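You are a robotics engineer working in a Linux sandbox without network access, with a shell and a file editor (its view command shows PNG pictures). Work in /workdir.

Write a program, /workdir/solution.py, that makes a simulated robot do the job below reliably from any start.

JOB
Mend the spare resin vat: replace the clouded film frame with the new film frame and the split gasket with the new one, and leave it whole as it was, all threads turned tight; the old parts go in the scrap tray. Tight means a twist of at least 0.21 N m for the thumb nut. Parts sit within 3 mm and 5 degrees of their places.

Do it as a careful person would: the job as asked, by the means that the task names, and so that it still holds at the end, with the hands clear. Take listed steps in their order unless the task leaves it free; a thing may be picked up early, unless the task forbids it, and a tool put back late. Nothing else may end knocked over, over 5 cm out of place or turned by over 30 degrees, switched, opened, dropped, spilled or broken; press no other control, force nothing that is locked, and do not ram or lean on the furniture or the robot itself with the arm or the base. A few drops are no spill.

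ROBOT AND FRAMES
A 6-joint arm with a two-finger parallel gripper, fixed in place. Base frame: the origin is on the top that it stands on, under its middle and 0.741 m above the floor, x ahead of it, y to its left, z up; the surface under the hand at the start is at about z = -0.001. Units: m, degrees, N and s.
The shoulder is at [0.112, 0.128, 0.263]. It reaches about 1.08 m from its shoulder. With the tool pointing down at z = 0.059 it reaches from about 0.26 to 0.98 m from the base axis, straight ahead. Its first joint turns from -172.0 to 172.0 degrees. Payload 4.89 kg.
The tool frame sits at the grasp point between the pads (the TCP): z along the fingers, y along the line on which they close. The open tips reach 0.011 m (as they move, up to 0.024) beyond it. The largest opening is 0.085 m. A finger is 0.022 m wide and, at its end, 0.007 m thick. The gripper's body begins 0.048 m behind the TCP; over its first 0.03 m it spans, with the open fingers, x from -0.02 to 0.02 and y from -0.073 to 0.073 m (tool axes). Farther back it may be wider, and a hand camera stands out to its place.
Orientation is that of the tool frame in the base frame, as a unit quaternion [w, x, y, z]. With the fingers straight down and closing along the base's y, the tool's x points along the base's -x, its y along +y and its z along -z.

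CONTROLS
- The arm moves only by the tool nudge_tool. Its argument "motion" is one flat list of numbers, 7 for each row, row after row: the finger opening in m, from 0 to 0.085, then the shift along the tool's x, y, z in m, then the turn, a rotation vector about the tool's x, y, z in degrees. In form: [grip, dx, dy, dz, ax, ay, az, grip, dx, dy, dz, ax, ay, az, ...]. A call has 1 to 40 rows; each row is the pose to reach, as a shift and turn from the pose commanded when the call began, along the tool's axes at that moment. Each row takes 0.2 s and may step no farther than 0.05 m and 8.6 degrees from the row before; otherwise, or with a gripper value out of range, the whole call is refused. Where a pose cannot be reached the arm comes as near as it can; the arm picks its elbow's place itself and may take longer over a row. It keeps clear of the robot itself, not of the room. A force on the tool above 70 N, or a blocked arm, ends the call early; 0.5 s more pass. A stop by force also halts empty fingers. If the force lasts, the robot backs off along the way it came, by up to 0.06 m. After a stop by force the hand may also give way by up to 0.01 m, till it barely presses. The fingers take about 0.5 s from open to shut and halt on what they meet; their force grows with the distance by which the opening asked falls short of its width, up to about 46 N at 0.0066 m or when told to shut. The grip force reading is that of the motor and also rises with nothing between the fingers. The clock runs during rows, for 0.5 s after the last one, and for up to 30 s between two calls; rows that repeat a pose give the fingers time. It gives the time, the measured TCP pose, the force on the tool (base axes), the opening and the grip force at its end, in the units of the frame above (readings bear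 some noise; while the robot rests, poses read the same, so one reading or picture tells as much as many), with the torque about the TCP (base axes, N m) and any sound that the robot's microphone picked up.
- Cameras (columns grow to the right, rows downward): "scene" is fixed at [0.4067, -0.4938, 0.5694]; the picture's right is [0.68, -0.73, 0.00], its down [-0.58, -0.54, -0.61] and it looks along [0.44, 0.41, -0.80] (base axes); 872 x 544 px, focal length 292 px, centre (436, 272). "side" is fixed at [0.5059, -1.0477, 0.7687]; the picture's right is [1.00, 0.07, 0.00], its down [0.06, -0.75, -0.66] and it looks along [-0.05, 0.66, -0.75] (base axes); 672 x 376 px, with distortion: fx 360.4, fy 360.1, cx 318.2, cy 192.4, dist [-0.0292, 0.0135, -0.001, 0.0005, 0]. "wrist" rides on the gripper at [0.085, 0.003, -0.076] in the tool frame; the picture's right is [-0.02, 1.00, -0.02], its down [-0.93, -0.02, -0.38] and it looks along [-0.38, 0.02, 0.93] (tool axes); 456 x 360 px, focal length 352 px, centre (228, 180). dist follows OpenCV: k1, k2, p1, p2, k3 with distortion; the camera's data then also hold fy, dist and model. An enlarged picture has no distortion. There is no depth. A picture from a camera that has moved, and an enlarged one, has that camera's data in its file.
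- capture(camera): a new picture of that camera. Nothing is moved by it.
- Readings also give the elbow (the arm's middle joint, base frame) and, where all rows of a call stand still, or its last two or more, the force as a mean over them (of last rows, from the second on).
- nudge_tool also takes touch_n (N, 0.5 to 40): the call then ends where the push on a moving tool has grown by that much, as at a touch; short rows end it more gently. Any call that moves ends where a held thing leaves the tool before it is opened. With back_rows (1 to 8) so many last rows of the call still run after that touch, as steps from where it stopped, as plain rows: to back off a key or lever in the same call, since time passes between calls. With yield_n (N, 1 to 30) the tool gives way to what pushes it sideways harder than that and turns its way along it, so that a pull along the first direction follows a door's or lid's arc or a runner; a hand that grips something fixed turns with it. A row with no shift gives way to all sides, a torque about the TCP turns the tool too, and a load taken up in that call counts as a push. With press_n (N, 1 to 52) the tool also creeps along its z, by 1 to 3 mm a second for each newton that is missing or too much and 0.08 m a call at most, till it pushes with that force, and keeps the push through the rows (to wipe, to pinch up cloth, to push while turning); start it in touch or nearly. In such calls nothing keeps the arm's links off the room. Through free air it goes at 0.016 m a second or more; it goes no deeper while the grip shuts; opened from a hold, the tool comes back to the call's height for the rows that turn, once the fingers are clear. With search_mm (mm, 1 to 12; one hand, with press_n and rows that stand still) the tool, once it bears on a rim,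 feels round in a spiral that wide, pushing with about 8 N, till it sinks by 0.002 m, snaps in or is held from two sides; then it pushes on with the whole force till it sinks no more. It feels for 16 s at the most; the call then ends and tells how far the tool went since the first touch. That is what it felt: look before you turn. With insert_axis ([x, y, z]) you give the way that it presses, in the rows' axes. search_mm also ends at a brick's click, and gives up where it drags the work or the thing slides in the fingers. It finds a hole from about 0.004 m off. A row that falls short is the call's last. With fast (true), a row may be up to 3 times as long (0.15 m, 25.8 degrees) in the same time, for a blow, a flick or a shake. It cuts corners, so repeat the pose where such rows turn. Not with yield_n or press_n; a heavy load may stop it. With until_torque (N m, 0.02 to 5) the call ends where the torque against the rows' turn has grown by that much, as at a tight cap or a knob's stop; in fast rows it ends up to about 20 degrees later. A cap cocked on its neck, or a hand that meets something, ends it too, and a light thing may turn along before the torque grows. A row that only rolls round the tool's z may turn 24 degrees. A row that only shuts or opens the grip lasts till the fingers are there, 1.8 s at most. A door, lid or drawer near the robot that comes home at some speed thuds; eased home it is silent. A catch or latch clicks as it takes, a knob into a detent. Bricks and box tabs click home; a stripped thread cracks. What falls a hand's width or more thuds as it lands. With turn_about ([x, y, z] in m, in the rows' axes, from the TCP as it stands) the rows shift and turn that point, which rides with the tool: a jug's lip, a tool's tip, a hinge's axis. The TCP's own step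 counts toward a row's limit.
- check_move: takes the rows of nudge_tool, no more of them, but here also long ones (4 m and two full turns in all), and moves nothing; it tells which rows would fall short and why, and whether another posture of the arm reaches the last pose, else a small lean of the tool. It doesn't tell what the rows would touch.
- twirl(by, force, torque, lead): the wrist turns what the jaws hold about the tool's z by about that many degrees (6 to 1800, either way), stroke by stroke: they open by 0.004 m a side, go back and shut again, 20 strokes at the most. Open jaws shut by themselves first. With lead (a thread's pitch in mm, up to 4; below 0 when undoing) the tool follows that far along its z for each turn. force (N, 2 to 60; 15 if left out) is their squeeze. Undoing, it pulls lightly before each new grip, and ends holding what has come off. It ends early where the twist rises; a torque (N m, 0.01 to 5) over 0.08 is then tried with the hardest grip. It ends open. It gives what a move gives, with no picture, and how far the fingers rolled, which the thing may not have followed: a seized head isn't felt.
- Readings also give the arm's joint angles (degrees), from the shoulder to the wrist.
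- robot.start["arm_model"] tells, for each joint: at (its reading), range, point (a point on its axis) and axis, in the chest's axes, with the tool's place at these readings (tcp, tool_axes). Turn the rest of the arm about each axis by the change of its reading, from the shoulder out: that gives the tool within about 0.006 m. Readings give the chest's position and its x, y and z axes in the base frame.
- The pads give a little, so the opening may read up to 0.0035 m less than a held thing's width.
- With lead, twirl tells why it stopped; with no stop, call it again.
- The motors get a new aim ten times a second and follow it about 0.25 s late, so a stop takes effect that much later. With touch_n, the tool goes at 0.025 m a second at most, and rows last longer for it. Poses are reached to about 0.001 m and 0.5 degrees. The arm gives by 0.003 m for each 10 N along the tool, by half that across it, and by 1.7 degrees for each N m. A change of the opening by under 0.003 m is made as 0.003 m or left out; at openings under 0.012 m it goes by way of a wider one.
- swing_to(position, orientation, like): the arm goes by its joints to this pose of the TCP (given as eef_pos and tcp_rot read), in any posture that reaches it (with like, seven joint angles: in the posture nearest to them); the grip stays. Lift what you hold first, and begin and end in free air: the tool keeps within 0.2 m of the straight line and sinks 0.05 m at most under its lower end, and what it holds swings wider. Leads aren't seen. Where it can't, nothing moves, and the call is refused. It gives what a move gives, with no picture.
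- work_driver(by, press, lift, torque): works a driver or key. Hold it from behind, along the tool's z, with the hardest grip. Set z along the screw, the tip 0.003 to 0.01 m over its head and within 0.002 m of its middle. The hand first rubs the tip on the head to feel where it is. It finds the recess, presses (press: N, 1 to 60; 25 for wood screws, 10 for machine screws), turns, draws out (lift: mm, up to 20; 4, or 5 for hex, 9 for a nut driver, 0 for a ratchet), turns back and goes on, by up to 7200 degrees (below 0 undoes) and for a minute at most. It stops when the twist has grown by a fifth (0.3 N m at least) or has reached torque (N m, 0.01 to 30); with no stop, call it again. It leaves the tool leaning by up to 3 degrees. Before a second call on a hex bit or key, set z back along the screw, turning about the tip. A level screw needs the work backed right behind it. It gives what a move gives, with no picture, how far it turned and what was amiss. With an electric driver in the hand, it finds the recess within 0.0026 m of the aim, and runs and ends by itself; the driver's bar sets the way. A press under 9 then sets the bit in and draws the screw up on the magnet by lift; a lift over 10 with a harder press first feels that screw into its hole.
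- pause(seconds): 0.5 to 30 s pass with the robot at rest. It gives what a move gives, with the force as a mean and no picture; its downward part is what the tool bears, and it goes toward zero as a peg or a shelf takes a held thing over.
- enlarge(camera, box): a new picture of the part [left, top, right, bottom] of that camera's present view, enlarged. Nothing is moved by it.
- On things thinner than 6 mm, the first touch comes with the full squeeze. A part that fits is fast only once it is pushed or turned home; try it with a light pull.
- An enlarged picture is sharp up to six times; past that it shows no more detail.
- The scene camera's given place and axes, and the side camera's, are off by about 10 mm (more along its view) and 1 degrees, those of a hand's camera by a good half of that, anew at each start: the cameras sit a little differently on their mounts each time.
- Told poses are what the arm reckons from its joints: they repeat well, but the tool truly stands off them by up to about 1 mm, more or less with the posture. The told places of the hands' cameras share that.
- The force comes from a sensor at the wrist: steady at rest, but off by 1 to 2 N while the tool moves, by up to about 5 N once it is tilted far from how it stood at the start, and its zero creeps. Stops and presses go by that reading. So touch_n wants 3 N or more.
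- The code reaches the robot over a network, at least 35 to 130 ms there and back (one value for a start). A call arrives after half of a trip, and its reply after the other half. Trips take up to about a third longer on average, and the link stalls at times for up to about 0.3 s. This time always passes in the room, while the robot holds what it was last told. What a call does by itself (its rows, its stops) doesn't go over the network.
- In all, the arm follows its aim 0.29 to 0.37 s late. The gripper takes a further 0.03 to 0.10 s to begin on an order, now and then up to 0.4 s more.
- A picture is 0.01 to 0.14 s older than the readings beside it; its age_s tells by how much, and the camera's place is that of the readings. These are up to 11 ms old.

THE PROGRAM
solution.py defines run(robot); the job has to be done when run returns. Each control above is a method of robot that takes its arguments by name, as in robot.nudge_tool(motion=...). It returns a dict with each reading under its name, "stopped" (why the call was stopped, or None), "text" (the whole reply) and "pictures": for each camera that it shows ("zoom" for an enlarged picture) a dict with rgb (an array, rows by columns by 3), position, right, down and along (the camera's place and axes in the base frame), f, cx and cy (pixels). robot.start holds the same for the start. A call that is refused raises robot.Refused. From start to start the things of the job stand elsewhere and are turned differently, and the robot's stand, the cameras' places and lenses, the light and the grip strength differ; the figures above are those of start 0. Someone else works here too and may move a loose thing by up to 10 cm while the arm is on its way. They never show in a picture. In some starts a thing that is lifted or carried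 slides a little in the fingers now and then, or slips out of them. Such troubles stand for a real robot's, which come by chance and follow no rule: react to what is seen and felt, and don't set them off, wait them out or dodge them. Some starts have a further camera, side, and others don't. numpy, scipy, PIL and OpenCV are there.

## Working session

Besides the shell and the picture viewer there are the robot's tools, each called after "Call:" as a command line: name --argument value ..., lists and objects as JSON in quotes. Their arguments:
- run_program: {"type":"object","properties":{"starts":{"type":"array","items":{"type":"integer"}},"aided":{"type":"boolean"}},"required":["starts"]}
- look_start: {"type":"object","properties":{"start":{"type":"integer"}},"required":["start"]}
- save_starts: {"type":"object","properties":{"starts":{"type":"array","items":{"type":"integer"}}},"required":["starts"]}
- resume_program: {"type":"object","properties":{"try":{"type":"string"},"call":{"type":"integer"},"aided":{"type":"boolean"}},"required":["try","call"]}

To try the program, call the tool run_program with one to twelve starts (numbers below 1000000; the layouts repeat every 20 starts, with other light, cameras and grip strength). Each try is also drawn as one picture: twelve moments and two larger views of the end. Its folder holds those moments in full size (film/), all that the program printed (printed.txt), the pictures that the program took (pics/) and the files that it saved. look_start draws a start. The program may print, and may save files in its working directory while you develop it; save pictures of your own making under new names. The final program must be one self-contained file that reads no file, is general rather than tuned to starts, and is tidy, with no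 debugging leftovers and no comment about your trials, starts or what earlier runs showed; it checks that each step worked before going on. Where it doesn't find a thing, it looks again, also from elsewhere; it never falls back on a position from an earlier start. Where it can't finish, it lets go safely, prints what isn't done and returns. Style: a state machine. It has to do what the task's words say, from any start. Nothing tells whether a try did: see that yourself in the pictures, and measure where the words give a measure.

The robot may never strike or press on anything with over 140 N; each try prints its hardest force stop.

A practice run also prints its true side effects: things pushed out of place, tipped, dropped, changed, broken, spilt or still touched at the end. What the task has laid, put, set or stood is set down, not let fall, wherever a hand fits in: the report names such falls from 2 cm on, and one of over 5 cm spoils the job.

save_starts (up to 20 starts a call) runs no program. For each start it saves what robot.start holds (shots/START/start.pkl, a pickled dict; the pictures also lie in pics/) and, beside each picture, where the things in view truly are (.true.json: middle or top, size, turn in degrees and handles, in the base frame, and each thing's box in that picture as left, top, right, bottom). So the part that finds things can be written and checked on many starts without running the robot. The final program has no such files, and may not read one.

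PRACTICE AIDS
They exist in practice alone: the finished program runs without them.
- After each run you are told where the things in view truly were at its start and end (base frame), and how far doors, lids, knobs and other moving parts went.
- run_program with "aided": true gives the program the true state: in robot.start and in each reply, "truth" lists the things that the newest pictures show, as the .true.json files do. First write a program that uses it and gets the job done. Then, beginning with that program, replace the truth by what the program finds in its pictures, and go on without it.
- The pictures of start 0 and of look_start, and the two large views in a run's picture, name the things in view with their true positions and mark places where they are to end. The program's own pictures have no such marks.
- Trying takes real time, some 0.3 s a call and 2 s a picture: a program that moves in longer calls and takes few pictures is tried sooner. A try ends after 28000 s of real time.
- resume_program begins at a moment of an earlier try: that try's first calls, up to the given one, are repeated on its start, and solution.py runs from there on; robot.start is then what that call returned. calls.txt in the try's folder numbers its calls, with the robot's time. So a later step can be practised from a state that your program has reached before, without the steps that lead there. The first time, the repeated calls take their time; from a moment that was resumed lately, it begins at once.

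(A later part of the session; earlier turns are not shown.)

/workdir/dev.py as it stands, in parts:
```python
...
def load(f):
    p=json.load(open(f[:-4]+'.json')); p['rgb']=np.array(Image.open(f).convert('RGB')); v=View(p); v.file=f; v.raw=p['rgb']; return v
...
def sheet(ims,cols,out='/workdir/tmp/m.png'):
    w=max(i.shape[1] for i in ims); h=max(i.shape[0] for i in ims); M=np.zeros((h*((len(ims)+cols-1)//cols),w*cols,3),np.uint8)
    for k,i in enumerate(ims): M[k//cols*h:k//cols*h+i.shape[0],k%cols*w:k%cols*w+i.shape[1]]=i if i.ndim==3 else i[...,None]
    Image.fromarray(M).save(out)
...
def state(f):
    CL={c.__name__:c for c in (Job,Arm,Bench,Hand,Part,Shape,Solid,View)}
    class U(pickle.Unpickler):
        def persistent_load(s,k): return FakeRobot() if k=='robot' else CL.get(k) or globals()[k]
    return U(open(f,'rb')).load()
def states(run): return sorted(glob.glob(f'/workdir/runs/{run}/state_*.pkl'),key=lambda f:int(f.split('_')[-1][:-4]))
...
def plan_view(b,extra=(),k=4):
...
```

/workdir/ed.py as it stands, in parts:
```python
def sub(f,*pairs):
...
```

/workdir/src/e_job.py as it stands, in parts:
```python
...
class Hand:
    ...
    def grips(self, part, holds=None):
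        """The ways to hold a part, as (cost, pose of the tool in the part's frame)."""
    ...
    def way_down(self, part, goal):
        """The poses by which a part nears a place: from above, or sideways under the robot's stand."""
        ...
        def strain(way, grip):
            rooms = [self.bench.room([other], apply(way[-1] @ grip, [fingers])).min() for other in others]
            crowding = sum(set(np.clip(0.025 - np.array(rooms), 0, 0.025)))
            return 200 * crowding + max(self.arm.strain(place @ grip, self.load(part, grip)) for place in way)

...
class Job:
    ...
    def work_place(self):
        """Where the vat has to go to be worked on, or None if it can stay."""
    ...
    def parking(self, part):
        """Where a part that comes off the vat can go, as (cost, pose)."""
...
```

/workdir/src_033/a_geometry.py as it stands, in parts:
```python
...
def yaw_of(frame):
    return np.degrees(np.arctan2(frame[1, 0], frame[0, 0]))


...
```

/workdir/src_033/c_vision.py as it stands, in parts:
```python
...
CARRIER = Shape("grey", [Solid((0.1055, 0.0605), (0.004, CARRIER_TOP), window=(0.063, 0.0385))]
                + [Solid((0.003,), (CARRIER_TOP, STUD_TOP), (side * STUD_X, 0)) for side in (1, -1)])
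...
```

```bash
cd /workdir && cat src/c_vision.py
```

```text
# ---------------------------------------------------------------------------- shapes

@dataclass
class Solid:
    """An upright box, or a disc if it has one half size only, with an optional window."""
    half: tuple
    heights: tuple
    centre: tuple = (0, 0)
    window: tuple = ()

    def depth(self, xy, hollow=True):
        """How far points lie inside the outline; negative outside."""
        xy = xy - np.array(self.centre)

        def inside(half):
            if len(half) == 1:
                return half[0] - np.linalg.norm(xy, axis=-1)
            return np.min(np.array(half) - np.abs(xy), axis=-1)
        return np.minimum(inside(self.half), -inside(self.window) if self.window and hollow else np.inf)

    def outline(self):
        """Rows of x, y and the outward normal along the outline."""
        rows = []
        for half, sign in ((self.half, 1), (self.window, -1)):
            if len(half) == 1:
                for angle in np.radians(np.arange(0, 360, 12 if half[0] > 0.006 else 45)):
                    normal = np.array([np.cos(angle), np.sin(angle)])
                    rows.append((*(normal * half[0] + self.centre), *(sign * normal)))
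            elif half:
                for normal in np.array([(1, 0), (-1, 0), (0, 1), (0, -1)]):
                    along = normal[::-1] * half
                    count = min(24, int(np.linalg.norm(along) / 0.002))
                    for t in (2 * np.arange(count) + 1 - count) / (count + 0.5):
                        rows.append((*(normal * half + t * along + self.centre), *(sign * normal)))
        return np.array(rows)


@dataclass
class Shape:
    """A thing at its nominal size, with its origin in the middle of its underside."""
    colour: str
    solids: list

    def __post_init__(self):
        rows = np.vstack([np.insert(solid.outline(), 2, z, axis=1)
                          for solid in self.solids for z in solid.heights])
        self.points = rows[:, :3]
        self.normals = np.insert(rows[:, 3:], 2, 0, axis=1)
        self.half = np.abs(self.points[:, :2]).max(axis=0)
        self.height = self.points[:, 2].max()
        self.face = self.solids[0].heights[1]
        self.round = len(self.solids[0].half) == 1

    def depth(self, xy, hollow=True):
        return np.max([solid.depth(xy, hollow) for solid in self.solids], axis=0)

    def edges(self, eye):
        """The edge points that stand out when seen from a point, and their normals."""
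        beside = self.points + 0.00005 * self.normals
        slope = (eye - beside)[:, :2] / (eye - beside)[:, 2:]
        seen = np.ones(len(beside), bool)
        for solid in self.solids:
            rise = np.linspace(*solid.heights, 7)[:, None, None] - beside[:, 2:]
            seen &= np.all(solid.depth(beside[:, :2] + rise * slope) < 0, axis=0)
        if self.colour == "black":
            seen |= (beside[:, 2] == self.face) & (self.depth(beside[:, :2]) < 0)
        return self.points[seen], self.normals[seen]


PLATE_HALF, WINDOW_HALF, PLATE_THICKNESS = (0.1017, 0.0517), (0.0618, 0.0378), 0.003
TAB_Y, TAB_HEIGHT, GASKET_TAB_X = 0.056, 0.021, 0.039
STUD_X, STUD_TOP, CARRIER_TOP, BODY_HEIGHT, WALL_Y = 0.089, 0.061, 0.01, 0.033, 0.0415
FEET = np.array([(x, y, 0) for x in (0.095, -0.095) for y in (0.049, -0.049)])


def plate(colour, tab_x):
    tabs = [Solid((0.014, 0.0025), (0, TAB_HEIGHT), (side * tab_x, side * TAB_Y)) for side in (1, -1)]
    return Shape(colour, [Solid(PLATE_HALF, (0, PLATE_THICKNESS), window=WINDOW_HALF)] + tabs)


NEW_FRAME, OLD_FRAME = plate("blue", 0), plate("grey", 0)
NEW_GASKET, OLD_GASKET = plate("red", GASKET_TAB_X), plate("brown", GASKET_TAB_X)
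COVER = Shape("red", [Solid((0.0693, 0.0452), (0.006, 0.009)), Solid((0.019, 0.007), (0.009, 0.026))])
NUT = Shape("yellow", [Solid((0.013,), (0.006, 0.018))])
BODY = Shape("black", [Solid((0.0698, 0.0458), (0, BODY_HEIGHT), window=WINDOW_HALF)]
             + [Solid((0.0163, 0.0125), (0, BODY_HEIGHT), (side * 0.0852, 0)) for side in (1, -1)])
CARRIER = Shape("grey", [Solid((0.1055, 0.0605), (0.004, CARRIER_TOP), window=(0.063, 0.0385))]
                + [Solid((0.003,), (CARRIER_TOP, STUD_TOP), (side * STUD_X, 0)) for side in (1, -1)])
TRAY = Shape("green", [Solid((0.128, 0.157), (0, 0.029))])
LEAFLET_WIDTH, LEAFLET_HEIGHT, LEAFLET_SLOPE = 0.42, 0.29, 0.55


# ---------------------------------------------------------------------------- vision

CONTRAST = {"red": (1, -1, 0), "yellow": (0.3, 0.7, -1), "blue": (-1, 0, 1),
            "brown": (-0.2, -0.3, -0.5), "grey": (-0.33, -0.34, -0.33)}
COARSE, FINE = (24, 16, 10, 6, 3, 2), (10, 6, 3, 2)


class View:
    """A picture, balanced so that the table top is white, with the pose of its camera."""

    def __init__(self, picture):
        self.lens = np.array([[picture["f"], 0, picture["cx"] - 0.5],
                              [0, picture.get("fy", picture["f"]), picture["cy"] - 0.5], [0, 0, 1]])
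        self.frame = np.eye(4)
        self.frame[:3] = np.array([picture[key] for key in ("right", "down", "along", "position")]).T
        rgb = np.asarray(picture["rgb"], np.float32)
        if picture.get("dist") is not None:
            rgb = cv2.undistort(rgb, self.lens, np.asarray(picture["dist"], float))
        paleness = rgb.min(axis=2)
        pale = paleness >= 0.8 * np.percentile(paleness, 93)
        self.rgb = rgb / np.maximum(np.median(rgb[pale], axis=0), 1)
        self.valid = np.ones(paleness.shape, np.float32)

    def project(self, points, frame=None):
        rays = apply(inverse(self.frame if frame is None else frame), points) @ self.lens.T
        return np.where(rays[..., 2:] > 0.01, rays[..., :2] / np.maximum(rays[..., 2:], 0.01), -1e4)

    def hide(self, points):
        """Disregard the part of the picture that these points span."""
        pixels = self.project(points)
        pixels = np.round(pixels[np.abs(pixels).max(axis=1) < 1e4]).astype(np.int32)
        if len(pixels):
            cv2.fillConvexPoly(self.valid, cv2.convexHull(pixels), 0)

    def contrast(self, colour):
        if colour == "black":
            return -0.3 * np.log(self.rgb[..., 0] + 0.1)
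        if colour == "green":
            return 0.3 * cv2.GaussianBlur(self.mask(colour), (0, 0), 0.7)
        return self.rgb @ np.array(CONTRAST[colour], np.float32)

    def mask(self, colour):
        r, g, b = np.moveaxis(cv2.GaussianBlur(self.rgb, (0, 0), 0.7), 2, 0)
        high, low = np.maximum(r, np.maximum(g, b)), np.minimum(r, np.minimum(g, b))
        return self.valid * {
            "red": lambda: (r - g > 0.22) & (r > 1.35 * g) | (r - g > 0.13) & (low > 0.7),
            "yellow": lambda: (g - b > 0.25) & (g > 1.5 * b) & (r > 0.95 * g) & (r < 1.5 * g),
            "blue": lambda: np.clip((b - r - 0.15) / 0.2, 0, 1),
            "green": lambda: ndimage.binary_fill_holes((g - r > 0.05) & (g - b > 0.06) & (g > 1.2 * low)),
            "brown": lambda: np.clip(3 - 4 * low, 0, 1) * (high - low < 0.45) * (g < r + 0.02),
            "black": lambda: np.clip(np.log(0.65 / (high + 0.01)) / 1.2, 0, 1),
            "pale": lambda: low,
            "gaudy": lambda: high - low > 0.22,
            "any": lambda: 1}[colour]()


def sample(image, pixels):
    pixels = pixels.astype(np.float32)
    return cv2.remap(image, pixels[..., 0], pixels[..., 1], cv2.INTER_LINEAR)


def grid(centre, radius, cell):
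    """A level square of points round a centre; rows run along y and columns along x."""
    steps = cell * np.arange(-int(radius / cell), int(radius / cell) + 1)
    return np.stack(np.meshgrid(steps, steps, [0.0]), axis=-1)[:, :, 0] + centre


def edge_field(image, knee):
    """Two layers that hold the direction of each edge, whichever side is the brighter."""
    dy, dx = np.gradient(cv2.GaussianBlur(image, (0, 0), 0.7))
    power = dx * dx + dy * dy + knee ** 2
    return [(dx * dx - dy * dy) / power, 2 * dx * dy / power]


def overhead(views, places, colour):
    """Layers that tell what the views show at these places."""
    total, count = 0, 1e-3
    for view in views:
        pixels = view.project(places)
        valid = sample(view.valid, pixels)
        if colour == "grey":
            valid = cv2.erode(valid, np.ones((7, 7)))
            layers = edge_field(sample(view.contrast(colour), pixels), 0.02)
        else:
            layers = [sample(view.mask(colour), pixels)]
        total, count = total + valid * np.array(layers), count + valid
    return total / count


def spot(shape, scale, views, centre, radius):
    """Likely level poses of a shape at the centre's height: (score, pose), the best first."""
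    cell = 0.002 if shape.round or shape.colour == "grey" else 0.004
    places = grid(centre, radius + scale * shape.half.max(), cell)
    layers = overhead(views, places + UP * scale * shape.face, shape.colour)
    patch = grid(np.zeros(3), scale * np.linalg.norm(shape.half) + 0.025, cell)
    yaws = [0] if shape.round else np.arange(0, 180, 2 if shape.colour == "grey" else 4)
    best, best_yaw = np.zeros(places.shape[:2]), np.zeros(places.shape[:2])
    for yaw in yaws:
        depth = shape.depth(apply(yawed(-yaw), patch)[..., :2] / scale)
        inside = np.clip(0.5 + depth / cell, 0, 1)
        if shape.colour == "grey":
            kernels = edge_field(inside, 0.15)
            kernels = np.array(kernels) / np.hypot(*kernels).sum()
        else:
            border = (depth < -0.004) & (depth > -0.02)
            kernels = [inside / inside.sum() - border / border.sum()]
        score = sum(cv2.filter2D(layer, -1, kernel.astype(np.float32), borderType=0)
                    for layer, kernel in zip(layers, kernels))
        best_yaw[score > best] = yaw
        best = np.maximum(best, score)
    peaks = (best > 0.15) & (best == ndimage.maximum_filter(best, int(2 * shape.half.min() / cell)))
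    peaks &= np.abs(places - centre).max(axis=2) <= radius
    found = [(best[at], level(places[at], best_yaw[at])) for at in zip(*np.nonzero(peaks))]
    return sorted(found, key=lambda candidate: -candidate[0])[:4]


def match_edges(shape, scale, frame, view, camera, reach):
    """Pair the shape's edge points with the best edge within reach pixels across the outline."""
    points, normals = shape.edges(apply(inverse(frame), camera[:3, 3]) / scale)

    def pixel(offset):
        return view.project(apply(frame, scale * (points + 0.001 * offset)), camera)
    at = pixel(0)
    along = unit(pixel(np.cross(UP, normals)) - at + 1e-9)
    across = along[:, ::-1] * (-1, 1)
    steps = np.arange(-reach - 1.5, reach + 1.6, 0.5)
    track = at[:, None] + steps[:, None] * across[:, None]
    image = view.contrast(shape.colour)
    profile = np.mean([sample(image, track + k * along[:, None]) for k in (-2, -1, 0, 1, 2)], axis=0)
    fall = profile[:, :-4] + profile[:, 1:-3] - profile[:, 3:-1] - profile[:, 4:]
    steps = steps[2:-2]
    if shape.colour == "grey":
        fall = np.abs(fall)
    before, middle, after = fall[:, :-2], fall[:, 1:-1], fall[:, 2:]
    merit = middle * (middle >= before) * (middle >= after) / (1 + (steps[1:-1] / reach) ** 2)
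    pick = np.arange(len(at)), merit.argmax(axis=1)
    bend = np.maximum(2 * middle[pick] - before[pick] - after[pick], 1e-6)
    offset = steps[1:-1][pick[1]] + 0.25 * (after[pick] - before[pick]) / bend
    shown = sample(view.valid, track).min(axis=1) > 0.99
    good = shown & (merit[pick] > 0.07)
    return points[good], (at + offset[:, None] * across)[good], across[good], shown


def fit(shape, scale, frame, views, free=(), reaches=FINE):
    """Pull a shape's outline onto the edges in the views.

    Its level place and yaw always move; free may add "height", "tilt", "scale", "sides" for
    length and width apart, and "mount" for the error in the cameras' pose. Returns the pose, the
    scale along each axis, that error, and the share of the outline which lies on edges.
    """
    tilt, mount = 5 * ("tilt" in free), "mount" in free
    spread = np.array([0.02, 0.02, 0.01 * ("height" in free), tilt, tilt, 10 * (not shape.round),
                       0.05 * ("scale" in free)] + [0.006 * mount] * 3 + [0.8 * mount] * 3
                      + [0.1 * ("sides" in free)] * 2 + [0])

    def unpack(state):
        change = state * spread
        return (pose(change[:3]) @ frame @ pose(turn=change[3:6]),
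                scale + change[6] + change[13:], pose(change[7:10], change[10:13]))

    def misses(state):
        place, size, error = unpack(state)
        return np.concatenate([
            np.sum((view.project(apply(place, size * points), view.frame @ error) - edges) * across, 1)
            for view, (points, edges, across, _) in zip(views, matches)])

    state, active = np.zeros(len(spread)), np.eye(len(spread))[spread > 0]
    for reach in reaches:
        place, size, error = unpack(state)
        matches = [match_edges(shape, size, place, view, view.frame @ error, reach) for view in views]
        for tolerance in (reach, reach / 2, reach / 4, reach / 4):
            miss = misses(state)
            slope = np.array([(misses(state + 1e-4 * axis) - miss) / 1e-4 for axis in active])
            weighted = slope / (1 + (miss / tolerance) ** 2)
            state -= active.T @ np.linalg.solve(weighted @ slope.T + np.eye(len(active)),
                                                weighted @ miss + active @ state)
    shown = np.concatenate([match[3] for match in matches])
    support = np.sum(np.abs(misses(state)) < 1.2) / max(shown.sum(), 0.5 * len(shown) / len(views))
    return (*unpack(state), support)


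def triangulate(views):
    """The places of small marks that two of the views share."""
    marks, places = [], [np.zeros((0, 3))]
    for view in views:
        grey = np.clip(200 * view.rgb.mean(axis=2), 0, 255).astype(np.uint8)
        keys, looks = cv2.SIFT_create(contrastThreshold=0.03).detectAndCompute(grey, np.uint8(view.valid))
        if len(keys) > 5:
            marks.append((view, np.array([key.pt for key in keys]), looks))
    for (one, spots, looks), (other, other_spots, other_looks) in itertools.combinations(marks, 2):
        pairs = cv2.BFMatcher(crossCheck=True).match(looks, other_looks)
        a, b = spots[[p.queryIdx for p in pairs]], other_spots[[p.trainIdx for p in pairs]]
        found = cv2.triangulatePoints(*[v.lens @ inverse(v.frame)[:3] for v in (one, other)], a.T, b.T)
        found = (found[:3] / found[3]).T
        miss = np.linalg.norm([one.project(found) - a, other.project(found) - b], axis=2).max(axis=0)
        places.append(found[(miss < 1) & [p.distance < 250 for p in pairs]])
    return np.vstack(places)


def leaning_card(points, table, viewer):
    """Points all over the leaflet, a card that leans away from the viewer, from marks on it."""
    count, card = 15, np.zeros((0, 3))
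    for yaw in range(0, 360, 2):
        frame = level((*viewer[:2], table), yaw)
        along, away, height = apply(inverse(frame), points).T
        foot = away - LEAFLET_SLOPE * height
        near = (np.abs(foot - np.arange(0.08, 0.6, 0.004)[:, None]) < 0.008)
        on = near[near.sum(axis=1).argmax()]
        if on.sum() > count:
            count, (left, right) = on.sum(), np.percentile(along[on], (2, 98))
            unseen = np.clip(LEAFLET_WIDTH - (right - left), 0.03, 0.15)
            card = lattice(np.arange(left - unseen, right + unseen, 0.01), [np.median(foot[on])],
                           np.arange(0, LEAFLET_HEIGHT, 0.01))
            card = apply(frame, card + card[:, 2:] * (0, LEAFLET_SLOPE, 0))
    return card
```

```bash
cd /workdir && cp -r src src_034 && cat ed.py && cat devsrc/wrap.py && ls runs/034_start75 runs/034_start95 | head -60 && cat lg lf
```

```text
def sub(f,*pairs):
    f='/workdir/src/'+{'a':'a_geometry','b':'b_arm','c':'c_vision','d':'d_bench','e':'e_job'}[f]+'.py' if len(f)==1 else f
    s=open(f).read()
    for p in pairs:
        if len(p)==2:
            assert s.count(p[0])==1,(f,p[0],s.count(p[0])); s=s.replace(*p)
        else:
            a=s.index(p[0]); b=s.index(p[1],a); s=s[:a]+p[2]+s[b:]
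    open(f,'w').write(s)


# ===== development wrapper (not part of the final program)
import pickle, base64, time, traceback, io
np.set_printoptions(suppress=True, precision=4, linewidth=200)
_L = open('log.txt', 'w', buffering=1); _T = {}; _S = {'n': CALL0, 'clock': 0}
def log(*a): print(f"[{_S['n']} {_S['clock']:.0f}s]", *a, file=_L)
def _p(f): return None if f is None else f"({f[0,3]*1000:.1f},{f[1,3]*1000:.1f},{f[2,3]*1000:.1f} y{yaw_of(f):.1f} t{min(tilt_of(f),180-tilt_of(f)):.1f})"
class Spy:
    def __init__(s, r): s._r = r; s.start = r.start; s.Refused = r.Refused
    def __getattr__(s, k):
        f = getattr(s._r, k)
        def g(**kw):
            _S['n'] += 1
            try: r = f(**kw)
            except s._r.Refused as e: log('REFUSED', k, e); raise
            _S['clock'] = r.get('clock', _S['clock'])
            if r.get('truth') and k == 'capture':
                for n in {t['name'] for t in r['truth']}: _T[n] = [t for t in r['truth'] if t['name'] == n]
            if k in ('nudge_tool', 'pause'):
                o = {a: b for a, b in kw.items() if a not in ('motion', 'insert_axis')}
                extra = [l for l in r['text'].split('\n') if l.split(':')[0] not in ('clock','eef_pos','tcp_rot','contact_force','mean force','wrist_torque','width','grip_force','joint angles','elbow','chest position','chest axes') and not l.startswith(('stopped', 'joints allow'))]
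                log('    .', k[0], len(kw.get('motion', ())) // 7, o or '', r['eef_pos'], 'j6', r['joint angles'][-1], 'F', r.get('mean force', r['contact_force']), 'T', r['wrist_torque'], 'w', r['width'], (r['stopped'] or '')[:70], ' '.join(extra)[:200])
            if k == 'check_move' and r.get('would fall short'): log('    short', str(r['would fall short'])[:160])
            return r
        return g
_N = {'carrier': 'vat carrier', 'clouded frame': 'clouded film frame', 'new frame': 'new film frame'}
def _err(b, part):
    ts = [t for t in _T.get(_N.get(part.name, part.name), []) if 'centre' in t]
    if not ts: return ''
    c = apply(part.place, (0, 0, b.scale * part.shape.height / 2)); t = min(ts, key=lambda t: np.linalg.norm(c - t['centre']))
    return f"ERR {((c - t['centre']) * 1000).round(1)} yaw {wrap(yaw_of(part.place) - t['yaw'], 180):.1f} truetilt {t['tilt']}"
def _hook(cls, name, after=None, before=None):
    f = getattr(cls, name) if isinstance(cls, type) else globals()[name]
    def g(*a, **k):
        if before: before(*a)
        try: r = f(*a, **k)
        except Setback as e:
            if cls is Job: log('SETBACK', name, e); _S.setdefault('sb', []).append(f"{_S['n']}:{str(e)[:50]}")
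            raise
        if after: after(r, *a)
        return r
    g.__name__ = name
    if isinstance(cls, type): setattr(cls, name, g)
    else: globals()[name] = g
_CL = {c.__name__: c for c in (Job, Arm, Bench, Hand, Part, Shape, Solid, View)}
_SH = {k: v for k, v in list(globals().items()) if isinstance(v, Shape)}
class _P(pickle.Pickler):
    def persistent_id(s, o):
        if isinstance(o, Spy): return 'robot'
        if isinstance(o, type) and _CL.get(o.__name__) is o: return o.__name__
        if isinstance(o, Shape): return [k for k, v in _SH.items() if v is o][0]
def _state(job, *a):
    log('STATE', job.states[job.state][0]); _P(open(f"state_{_S['n']}.pkl", 'wb')).dump(job)
for _n in ('survey', 'take_off', 'free_vat', 'scrap', 'put_on', 'screw_on', 'return_vat', 'inspect'):
    if hasattr(Job, _n): _hook(Job, _n, before=_state)
_hook(Job, 'recover', before=lambda *a: log('RECOVER'))
_hook(Bench, 'find', lambda r, b, p: log(' found', p.name, _p(p.place), _err(b, p)))
_hook(Bench, 'find_tray', lambda r, b: log(' tray', _p(b.tray), _T.get('scrap tray')))
_hook(Bench, 'survey', lambda r, b: log(' survey s', round(b.scale, 4), 'table', round(b.table, 4), 'E', _p(b.mount_error), 'leaflet', len(b.leaflet) and b.leaflet.mean(0), [(t['centre'], t['size']) for t in _T.get('leaflet', [])], [(t['size'], t['foot_top_z']) for t in _T.get('new gasket', [])], *[f"\n      {p.name} {_p(p.place)} {_err(b, p)}" for p in (b.carrier, b.cover, *b.spares)]))
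_hook(Hand, 'plan', lambda r, h, p, *a: log(' plan', p.name, 'grip', _p(r[0]), 'goal', _p(r[1]), 'strain', [round(h.arm.strain(x @ r[0]), 2) for x in (p.place, r[1])]))
_hook(Hand, 'lower', lambda r, h, g: log(' lowered', h.held.name, round(r * 1000, 1)))
_hook(Hand, 'swing', lambda r, h: log(' swing', r))
_hook(None, 'fit', lambda r, sh, s, f, vs, *a: log('   fit', sh.colour, len(vs), _p(r[0]), 'scale', r[1][:2], 'sup', round(r[3], 2)))
_hook(None, 'spot', lambda r, sh, *a: log('   spot', sh.colour, [(round(float(x), 2), _p(f)) for x, f in r[:2]]))
_match = Bench.match
def _m(b, part, views, radius, heights, free=()):
    r = _match(b, part, views, radius, heights, free)
    ts = [t for t in _T.get(_N.get(part.name, part.name), []) if 'centre' in t]
    c = apply(part.place, (0, 0, b.scale * part.shape.height / 2)); t = min(ts, key=lambda t: np.linalg.norm(c - t['centre'])) if ts else None
    pickle.dump(dict(i=b.parts.index(part), places=[p.place for p in b.parts], stack=[b.parts.index(p) for p in b.stack], scale=b.scale, table=b.table, radius=radius, heights=heights, free=free, truth=t,
        views=[(v.rgb.astype(np.float16), v.valid.astype(np.uint8), v.frame, v.lens) for v in views]), open(f"case_{_S['n']}.pkl", 'wb'))
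    if CHEAT and t and not free and np.linalg.norm(c - t['centre']) < 0.02 and (r is None or np.linalg.norm((apply(r, (0, 0, b.scale * part.shape.height / 2)) - t['centre'])[:2]) > 0.004):
        log('CHEAT', part.name); _S.setdefault('sb', []).append(f"{_S['n']}:CHEAT {part.name}")
        return pose((t['centre'] - c) * [1, 1, 0]) @ part.place @ yawed(0 if part.shape.round else wrap(t['yaw'] - yaw_of(part.place), 180))
    return r
Bench.match = _m
def run(robot):
    spy = Spy(robot)
    class U(pickle.Unpickler):
        def persistent_load(s, k): return spy if k == 'robot' else _CL.get(k) or _SH[k]
    try:
        job = U(io.BytesIO(base64.b64decode(RESUME))).load() if RESUME else Job(spy)
        if STOP: job.states = job.states[:STOP]
        EXTRA(job)
    except Exception:
        log(traceback.format_exc()); print(traceback.format_exc()[-400:])
    print(_S.get('sb', ''))
runs/034_start75:
calls.txt
case_128.pkl
case_135.pkl
case_145.pkl
case_152.pkl
case_233.pkl
case_240.pkl
case_303.pkl
case_312.pkl
case_321.pkl
case_330.pkl
case_339.pkl
case_77.pkl
case_97.pkl
film
film.png
log.txt
pics
printed.txt
solution.py
state_0.pkl
state_135.pkl
state_223.pkl
state_296.pkl
state_305.pkl
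state_314.pkl
state_323.pkl
state_332.pkl
state_67.pkl
state_90.pkl

runs/034_start95:
calls.txt
case_129.pkl
case_136.pkl
case_143.pkl
case_150.pkl
case_160.pkl
case_167.pkl
case_174.pkl
case_181.pkl
case_262.pkl
case_269.pkl
case_332.pkl
case_341.pkl
case_350.pkl
case_357.pkl
case_364.pkl
case_373.pkl
case_382.pkl
case_389.pkl
case_396.pkl
case_77.pkl
case_98.pkl
film
film.png
log.txt
pics
printed.txt
#!/bin/bash
# lg run from to [grep]
awk -v a=$2 -v b=$3 '{ if (match($0,/^\[[0-9]+/)) n=substr($0,2,RLENGTH-1)+0; if (n>=a && n<=b) print }' runs/$1/log.txt | grep -E "${4:-.}" | sed 's/stopped in row \([0-9]*\): the force on the tool changed.*/TOUCH r\1/; s/  */ /g' | cut -c1-${W:-210}
#!/bin/bash
W=${W:-175} ./lg $1 $2 $3 | grep -v "] fit\|] spot\|] short\|w 0.08[45]"
```

```bash
cd /workdir && ls -d src_034 && cat > tmp/p75.py <<'E'
from dev import *
for f in ('runs/034_start75/state_67.pkl','runs/034_start75/state_296.pkl'):
    j=state(f); b=j.bench; h=j.hand; part=b.body
    print(f,j.states[j.state][0],b.carrier.place[:3,3], None if j.work_place() is None else j.work_place()[:3,3])
    for c,p in j.parking(part)[:10]:
        s=[max(j.arm.strain(w@g,h.load(part,g)) for w in h.way_down(part,p)+[p])+k for k,g in h.grips(part)]
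        print(round(c,1),p[:2,3],round(yaw_of(p)),round(min(s),1))
E
./py tmp/p75.py; ./lg 034_start75 296 305 | head -30
```

```text
src_034
runs/034_start75/state_67.pkl take the cover off [ 0.36   -0.7619  0.0059] [ 0.415  -0.6569 -0.0032]
runs/034_start75/state_296.pkl take the body off [ 0.415  -0.6569 -0.0032] None
[296 419s] . n 4 [0.2501, -0.6562, 0.1128] j6 135.7 F [-0.3, -0.5, 0.8] T [0.08, -0.05, 0.0] w 0.0371 
[296 419s] STATE take the body off
[298 422s] . n 7 [0.4429, -0.6491, 0.2322] j6 105.6 F [-0.1, -0.3, 0.3] T [0.05, -0.03, 0.0] w 0.0847 
[301 429s] . n 22 [0.3916, -0.6611, 0.2319] j6 -63.5 F [-0.4, 0.0, 0.7] T [0.01, -0.04, -0.02] w 0.0847 
[302 430s] . n 2 [0.3871, -0.662, 0.2322] j6 -78.7 F [-0.1, -0.1, 1.1] T [0.04, -0.04, 0.02] w 0.0847 
[303 430s] spot black [(0.4, '(415.1,-655.9,13.9 y96.0 t0.0)')]
[303 430s] fit black 2 (415.4,-655.9,13.9 y94.6 t0.0) scale [1.0683 1.0683] sup 0.7
[303 430s] fit black 2 (415.4,-655.9,13.9 y94.6 t0.0) scale [1.0683 1.0683] sup 0.7
[303 430s] fit black 2 (411.0,-656.3,13.9 y97.0 t0.0) scale [1.0683 1.0683] sup 0.29
[303 430s] fit black 2 (415.4,-655.9,13.9 y94.6 t0.0) scale [1.0683 1.0683] sup 0.69
[303 430s] fit black 2 (415.4,-655.9,13.9 y94.6 t0.0) scale [1.0683 1.0683] sup 0.7
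[303 430s] fit black 2 (411.0,-656.3,13.9 y97.0 t0.0) scale [1.0683 1.0683] sup 0.29
[303 430s] fit black 2 (415.4,-655.9,13.9 y94.6 t0.0) scale [1.0683 1.0683] sup 0.68
[303 430s] fit black 2 (415.4,-655.9,13.9 y94.6 t0.0) scale [1.0683 1.0683] sup 0.7
[303 430s] fit black 2 (411.1,-656.3,13.9 y97.2 t0.0) scale [1.0683 1.0683] sup 0.3
[303 430s] fit black 2 (415.4,-655.9,13.9 y94.6 t0.0) scale [1.0683 1.0683] sup 0.68
[303 430s] found vat body (415.4,-655.9,13.9 y94.6 t0.0) 
[303 430s] SETBACK take_off there is no way to move the vat body
[303 430s] RECOVER
[304 431s] . n 1 [0.3872, -0.662, 0.2321] j6 -78.7 F [-0.12, 0.04, 1.14] T [0.01, -0.02, 0.02] w 0.0847 
[305 432s] . n 1 [0.3872, -0.662, 0.2321] j6 -78.7 F [-0.09, 0.01, 1.17] T [0.03, -0.05, 0.01] w 0.0847 
[305 432s] STATE take the body off
```

```bash
cd /workdir && cat > tmp/p75.py <<'E'
from dev import *
ims=[]
for f in ('runs/034_start75/state_67.pkl',states('034_start95')[1],states('033_start55')[1],states('029_start15')[1]):
    j=state(f); b=j.bench; h=j.hand; part=b.body
    print(f,j.states[j.state][0],b.scale,b.carrier.place[:3,3], None if j.work_place() is None else j.work_place()[:3,3])
    ex=[(CARRIER,j.work_place())]
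    for part in (b.body,b.cover):
      print(part.name)
      for c,p in j.parking(part)[:6]:
        s=[max(j.arm.strain(w@g,h.load(part,g)) for w in h.way_down(part,p)+[p])+k for k,g in h.grips(part)]
        print('  ',round(c,1),p[:2,3],round(yaw_of(p)),round(min(s),1))
      ex+=[(part.shape,p) for c,p in j.parking(part)[:1]]
    ims.append(plan_view(b,ex,3))
sheet(ims,2)
E
./py tmp/p75.py
```

```text
runs/034_start75/state_67.pkl take the cover off 1.0683128747804485 [ 0.36   -0.7619  0.0059] [ 0.415  -0.6569 -0.0032]
vat body
dust cover
   5.2 [ 0.085  -0.6419] 94 2.8
   5.5 [ 0.095  -0.6319] 114 3.1
   5.9 [ 0.115  -0.6319] 134 2.4
/workdir/runs/034_start95/state_67.pkl take the cover off 1.0711617001330636 [ 0.3597 -0.762   0.0055] [ 0.4147 -0.657  -0.0029]
vat body
dust cover
   5.1 [ 0.0847 -0.642 ] 94 2.9
   5.3 [ 0.0997 -0.632 ] 114 2.8
   5.9 [ 0.1147 -0.632 ] 134 2.5
/workdir/runs/033_start55/state_68.pkl take the cover off 1.0721487694619944 [ 0.3598 -0.7614  0.0046] [ 0.4148 -0.6564 -0.0042]
vat body
   5.9 [ 0.0898 -0.6114] 114 2.6
   14.2 [ 0.0698 -0.2914] -176 2.0
dust cover
/workdir/runs/029_start15/state_67.pkl take the cover off 1.0699038554193978 [ 0.3588 -0.7628  0.0047] [ 0.4088 -0.6578 -0.0039]
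vat body
   5.9 [ 0.0888 -0.6128] 114 2.6
dust cover
   11.8 [ 0.0688 -0.3178] 29 2.5
```

View /workdir/tmp/m.png

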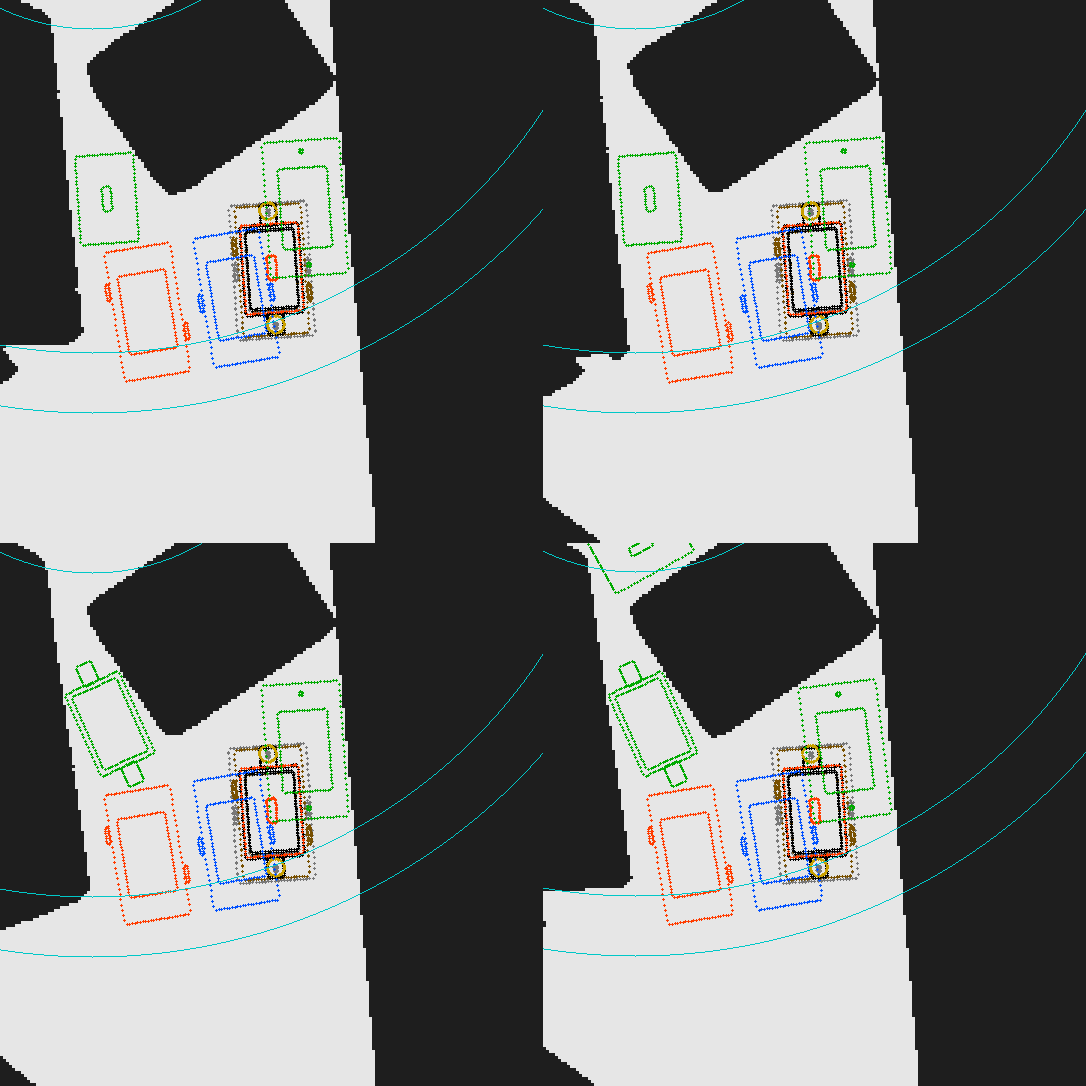

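```bash
cd /workdir && python3 - <<'E'
from ed import sub
sub('d',("""            best = (gap > 0.006) & (cost == ndimage.minimum_filter(cost, 7))
""","""            cost[gap < 0.002] = np.inf
            best = np.isfinite(cost) & (cost == ndimage.minimum_filter(cost, 7))
"""),
("""100 * np.maximum(0, margin - gap)
""","""np.interp(gap, (0, 0.008, margin), (8, 100 * margin - 0.8, 0))
"""))
E
./py tmp/p75.py
```

```text
runs/034_start75/state_67.pkl take the cover off 1.0683128747804485 [ 0.36   -0.7619  0.0059] [ 0.415  -0.6569 -0.0032]
vat body
   7.7 [ 0.075  -0.6169] 94 2.6
   7.9 [ 0.095  -0.6169] 114 2.5
   8.0 [ 0.11   -0.6219] 134 2.4
   12.9 [ 0.095  -0.3069] 29 2.5
   15.1 [ 0.075  -0.2969] -176 2.3
   20.7 [ 0.005  -0.9569] 29 8.6
dust cover
   12.0 [ 0.075  -0.3169] 29 2.7
   14.6 [ 0.075  -0.3119] 54 4.1
   14.8 [ 0.07   -0.3019] -176 3.1
   15.9 [ 0.025  -0.9369] -176 inf
   17.5 [ 0.02   -0.9469] 29 6.1
   18.3 [ 0.055  -0.9569] 114 10.2
/workdir/runs/034_start95/state_67.pkl take the cover off 1.0711617001330636 [ 0.3597 -0.762   0.0055] [ 0.4147 -0.657  -0.0029]
vat body
   7.7 [ 0.0747 -0.617 ] 94 2.6
   7.9 [ 0.0947 -0.617 ] 114 2.5
   7.9 [ 0.1097 -0.627 ] 134 2.5
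   13.7 [ 0.0947 -0.307 ] 29 2.6
   14.7 [ 0.0797 -0.287 ] -176 1.9
   25.5 [ 0.0747 -0.992 ] 134 11.2
dust cover
   12.2 [ 0.0747 -0.312 ] 29 2.7
   12.5 [ 0.0397 -0.312 ] 134 3.2
   13.8 [ 0.0347 -0.322 ] 114 3.1
   14.2 [ 0.0697 -0.297 ] -176 3.1
   14.5 [ 0.0447 -0.307 ] 94 3.3
   16.2 [ 0.0597 -0.297 ] 159 2.2
/workdir/runs/033_start55/state_68.pkl take the cover off 1.0721487694619944 [ 0.3598 -0.7614  0.0046] [ 0.4148 -0.6564 -0.0042]
vat body
   6.5 [ 0.0898 -0.6114] 114 2.6
   7.7 [ 0.0798 -0.6164] 94 2.7
   8.0 [ 0.1098 -0.6214] 134 2.5
   12.6 [ 0.0898 -0.3114] 29 2.7
   14.0 [ 0.0648 -0.3214] 54 2.7
   14.2 [ 0.0698 -0.2914] -176 2.0
dust cover
   11.8 [ 0.0648 -0.3264] 29 3.2
   11.9 [ 0.0348 -0.3164] 114 2.7
   12.2 [ 0.0398 -0.3164] 134 2.6
   12.2 [ 0.0398 -0.3064] 94 3.0
   13.9 [ 0.0648 -0.2964] -176 2.7
   14.0 [ 0.0648 -0.3214] 54 4.1
/workdir/runs/029_start15/state_67.pkl take the cover off 1.0699038554193978 [ 0.3588 -0.7628  0.0047] [ 0.4088 -0.6578 -0.0039]
vat body
   6.5 [ 0.0888 -0.6128] 114 2.6
   7.7 [ 0.0788 -0.6178] 94 2.5
   8.0 [ 0.1088 -0.6228] 134 2.3
   12.6 [ 0.0888 -0.3128] 29 2.5
   14.0 [ 0.0638 -0.3228] 54 2.6
   14.4 [ 0.0738 -0.2878] -176 1.5
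dust cover
   11.8 [ 0.0338 -0.3178] 114 3.0
   11.8 [ 0.0688 -0.3178] 29 2.5
   12.1 [ 0.0388 -0.3178] 134 3.0
   13.0 [ 0.0388 -0.3078] 94 2.8
   13.8 [ 0.0638 -0.2978] -176 2.7
   14.0 [ 0.0638 -0.3228] 54 3.3
```

```bash
cd /workdir && grep -h "foot" runs/035_start12/log.txt | cut -c1-900; grep -h " foot " runs/035_start7/log.txt | cut -c1-900; cat tmp/ov.py
```

```text
[82 79s] foot [0.1685 0.3043 0.0073] [{'name': 'vat carrier', 'centre': [0.17, 0.412, 0.035], 'size': [0.214, 0.122, 0.061], 'yaw': 61.0, 'tilt': 5, 'foot_top_z': [0.0, 0.071]}] [{'name': 'new film frame', 'centre': [0.119, 0.296, 0.014], 'size': [0.206, 0.118, 0.021], 'yaw': 64.0, 'tilt': 2, 'foot_top_z': [0.0, 0.029]}]
[80 74s] foot [ 0.244  -0.8681  0.0028] [{'name': 'vat carrier', 'centre': [0.344, -0.841, 0.034], 'size': [0.205, 0.118, 0.059], 'yaw': 43.0, 'tilt': 4, 'foot_top_z': [-0.003, 0.07]}] [{'name': 'new film frame', 'centre': [0.293, -0.821, 0.009], 'size': [0.198, 0.114, 0.021], 'yaw': 89.0, 'tilt': 1, 'foot_top_z': [-0.002, 0.02]}]
from dev import *
ims=[]
for n in (0,1,4,12,7,11,15,2,3,5,8,9):
    T=layout(n); s=true_s(T)
    c=T['vat carrier']; C=level(c['centre'],c['yaw'])
    im=np.full((420,460,3),255,np.uint8); k=1000
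    P=lambda p:tuple(np.round((apply(inverse(C),p)[:2]*(1,-1))*k+(230,210)).astype(int).tolist())
    print(n,'s',round(s,3),'carrier',c['centre'],c['yaw'],'tilt',c['tilt'],c['foot_top_z'])
    for nm,sh,col in(('vat carrier',CARRIER,(0,0,0)),('new film frame',NEW_FRAME,(0,80,255)),('new gasket',NEW_GASKET,(255,60,0))):
        t=T[nm]; F=level(t['centre'],t['yaw'])
        for q in apply(F,s*sh.points): cv2.circle(im,P(q),1,col,-1)
        if sh is not CARRIER:
            for x in(1,-1): cv2.circle(im,P(apply(F,(s*x*STUD_X,0,0))),4,col,1)
            f=apply(inverse(F)@C,s*FEET)[:,:2]/s*1000
            print('    ',nm,t['centre'],t['yaw'],'tilt',t['tilt'],t['foot_top_z'],[tuple(x.round(1).tolist()) for x in f if abs(x[0])<112 and abs(x[1])<66])
    for q in apply(C,s*FEET): cv2.circle(im,P(q),6,(0,0,0),1)
    cv2.putText(im,str(n),(5,25),0,.9,(0,0,0),2); ims.append(im)
sheet(ims[:6],3)
```

View /workdir/runs/035_start12/z1_120_55.png

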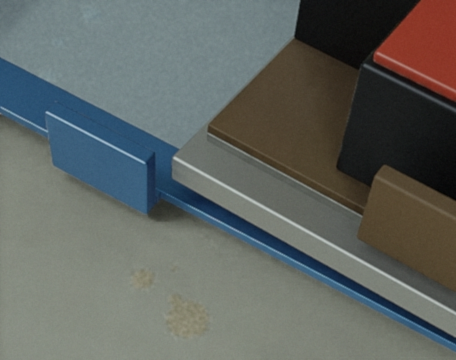

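```bash
cd /workdir && cat tmp/x7.py; ls -d runs/032*; grep -v "\] *\. \|fit\|spot" runs/032_start7/log.txt | cut -c1-330 | tail -22
```

```text
def EXTRA(job):
    b,h,a=job.bench,job.hand,job.arm
    a.reading=job.robot.start; a.aim=a.pose
    f=b.new_frame; f.place=level((.2765,-.7784,b.table+.001),92.1); s=b.scale
    edge=s*np.array([0,-PLATE_HALF[1],0])
    tip=lambda t: f.place@pose(edge,(t,0,0))@pose(-edge)
    g=cheapest((c+max(a.strain(tip(t)@g) for t in(0,20)),g) for c,g in h.grips(f,[f.hold]))[0][1]
    h.take(f,g)
    def show(t):
        job.robot.capture(camera='wrist'); job.robot.capture(camera='scene')
        print(t,a.width,a.reading['contact_force'],a.reading['wrist_torque'],*[(x['centre'],x['yaw'],x['tilt']) for n in('vat carrier','new film frame') for x in _T.get(n,[]) if 'centre' in x])
    last=0
    for t in (0,6,12,18,24,30,36,42):
        way=[tip(u)@g for u in np.linspace(last,t,4)[1:]]
        if job.robot.check_move(motion=a.rows(way)).get('would fall short'): print('short',t); break
        a.follow(way); show(t); last=t
    a.follow([tip(u)@g for u in np.linspace(last,2,16)[1:]]); show(0); h.let_go()
runs/032_start7
[87 206s] Traceback (most recent call last):
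  File "solution.py", line 1509, in run
    EXTRA(job)
    ~~~~~^^^^^
  File "solution.py", line 1423, in EXTRA
    a.follow(way); show(t); last=t
    ~~~~~~~~^^^^^
  File "solution.py", line 268, in follow
    raise Setback(stopped)
<run_path>.Setback: stopped in row 3: the held thing left the tool; the commanded pose is now the measured one
```

```bash
cd /workdir && for r in 033_start52 034_start72 034_start92; do echo == $r; grep "STATE\|SETBACK\|found new frame\|found carrier\|found vat body\|  carrier\|  new frame" runs/$r/log.txt | cut -c1-110 | awk '!/STATE/ || /free|fit the new frame/' | head -32; done
```

```text
== 033_start52
      carrier (170.4,412.1,2.9 y60.6 t5.6)  
      new frame (116.9,294.8,2.9 y63.7 t0.0)  
[94 97s] STATE stand the vat free
[101 108s]  found vat body (168.9,413.4,19.5 y61.1 t3.8) 
[133 152s]  found vat body (214.6,503.9,19.1 y61.2 t0.0) 
[200 182s]  found new frame (162.3,386.3,2.9 y60.4 t0.0) 
[210 194s]  found vat body (214.5,504.1,19.1 y61.7 t0.0) 
[235 229s] SETBACK take_off the thumb nut is held fast
[261 263s]  found vat body (210.9,508.2,19.4 y65.6 t3.5) 
[285 296s] SETBACK take_off the thumb nut is held fast
[311 330s]  found vat body (214.8,509.9,19.1 y66.4 t3.5) 
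[368 424s] SETBACK take_off the thumb nut is held fast
[394 459s]  found vat body (229.7,512.4,19.1 y72.6 t3.4) 
[434 526s]  found vat body (229.7,513.9,19.1 y72.2 t3.4) 
[458 557s] SETBACK take_off the thumb nut is held fast
[471 579s]  found vat body (230.0,511.3,19.6 y72.6 t3.4) 
[503 631s] SETBACK take_off the thumb nut is held fast
[529 666s]  found vat body (226.8,507.3,18.9 y73.8 t3.4) 
[554 702s] SETBACK take_off the thumb nut is held fast
[567 722s]  found vat body (225.5,505.7,18.9 y75.0 t3.5) 
[591 753s] SETBACK take_off the thumb nut is held fast
[604 773s]  found vat body (224.6,502.6,19.1 y75.0 t3.3) 
[644 836s]  found vat body (225.2,502.3,18.7 y76.2 t3.5) 
[657 864s] SETBACK take_off there is nothing under the vat body
[734 984s] STATE free the new parts
[741 995s]  found carrier (224.5,502.7,2.8 y77.7 t4.2) 
[773 1042s]  found carrier (349.1,462.2,2.9 y78.0 t0.0) 
[802 1071s]  found new frame (336.8,338.0,2.9 y75.1 t0.0) 
[802 1071s] SETBACK free_vat the new frame is stuck under the carrier
[804 1073s] STATE free the new parts
[811 1082s]  found carrier (349.1,462.5,2.9 y77.8 t0.0) 
[820 1096s] SETBACK free_vat stopped in row 9: the held thing left the tool; the commanded pose is now the mea
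== 034_start72
      carrier (172.1,411.9,4.6 y60.6 t5.2)  
      new frame (118.4,294.1,1.2 y63.7 t0.0)  
[93 94s] STATE stand the vat free
[100 105s]  found vat body (171.8,412.5,19.6 y61.0 t5.2) 
[146 165s]  found vat body (215.5,504.6,19.9 y62.2 t4.4) 
[268 208s]  found new frame (164.7,385.2,4.4 y62.2 t1.1) 
[278 223s]  found vat body (215.1,504.5,19.7 y62.1 t4.1) 
[416 445s]  found vat body (241.9,499.4,19.5 y76.5 t4.4) 
[478 543s] SETBACK take_off the fingers lost the thumb nut
[505 582s]  found vat body (223.3,542.9,19.3 y83.5 t4.1) 
[586 698s]  found vat body (211.4,543.7,19.3 y93.3 t4.4) 
[664 818s] STATE free the new parts
[671 828s]  found carrier (212.9,543.2,9.9 y94.7 t5.8) 
[684 849s] SETBACK free_vat stopped in row 1: the held thing left the tool; the commanded pose is now the meas
[686 851s] STATE free the new parts
[707 885s]  found carrier (226.2,634.5,9.4 y96.4 t5.3) 
[716 898s] SETBACK free_vat stopped in row 1: the held thing left the tool; the commanded pose is now the meas
[718 900s] STATE free the new parts
[718 900s] STATE fit the new frame
[739 933s]  found carrier (222.2,635.9,5.0 y99.1 t4.7) 
[760 963s]  found new frame (249.7,518.1,3.8 y100.1 t1.1) 
[772 980s] SETBACK put_on the new frame is held fast
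[774 983s] STATE fit the new frame
[774 983s] STATE fit the new frame
[828 1005s]  found new frame (250.8,520.0,8.4 y101.4 t3.8) 
[850 1023s] SETBACK take_off stopped in row 7: the held thing left the tool; the commanded pose is now the mea
[850 1023s] SETBACK put_on stopped in row 7: the held thing left the tool; the commanded pose is now the measu
[852 1026s] STATE fit the new frame
[852 1026s] STATE fit the new frame
[896 1053s]  found new frame (251.5,522.4,7.3 y103.3 t4.2) 
[937 1078s] SETBACK take_off stopped in row 13: the held thing left the tool; the commanded pose is now the me
[937 1078s] SETBACK put_on stopped in row 13: the held thing left the tool; the commanded pose is now the meas
== 034_start92
      carrier (171.5,412.0,3.9 y60.2 t5.0)  
      new frame (117.4,294.3,0.9 y63.5 t0.0)  
[92 94s] STATE stand the vat free
[99 104s]  found vat body (171.6,412.2,18.8 y60.6 t4.8) 
[145 163s]  found vat body (220.0,504.2,18.4 y62.2 t4.9) 
[256 189s]  found new frame (169.3,385.3,0.9 y62.3 t0.0) 
[266 201s]  found vat body (220.0,504.3,18.2 y62.3 t4.9) 
[378 379s] SETBACK take_off the fingers lost the thumb nut
[404 412s]  found vat body (247.3,501.7,18.4 y78.3 t4.8) 
[432 444s] SETBACK take_off the fingers met something on their way to the thumb nut
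[458 478s]  found vat body (243.7,504.3,18.3 y81.5 t4.5) 
[486 510s] SETBACK take_off the fingers met something on their way to the thumb nut
[512 544s]  found vat body (240.1,506.9,18.3 y84.4 t4.5) 
[536 573s] SETBACK take_off the thumb nut is not to be seen
[548 588s]  found vat body (240.0,506.9,18.2 y84.4 t4.7) 
[572 617s] SETBACK take_off the thumb nut is not to be seen
```

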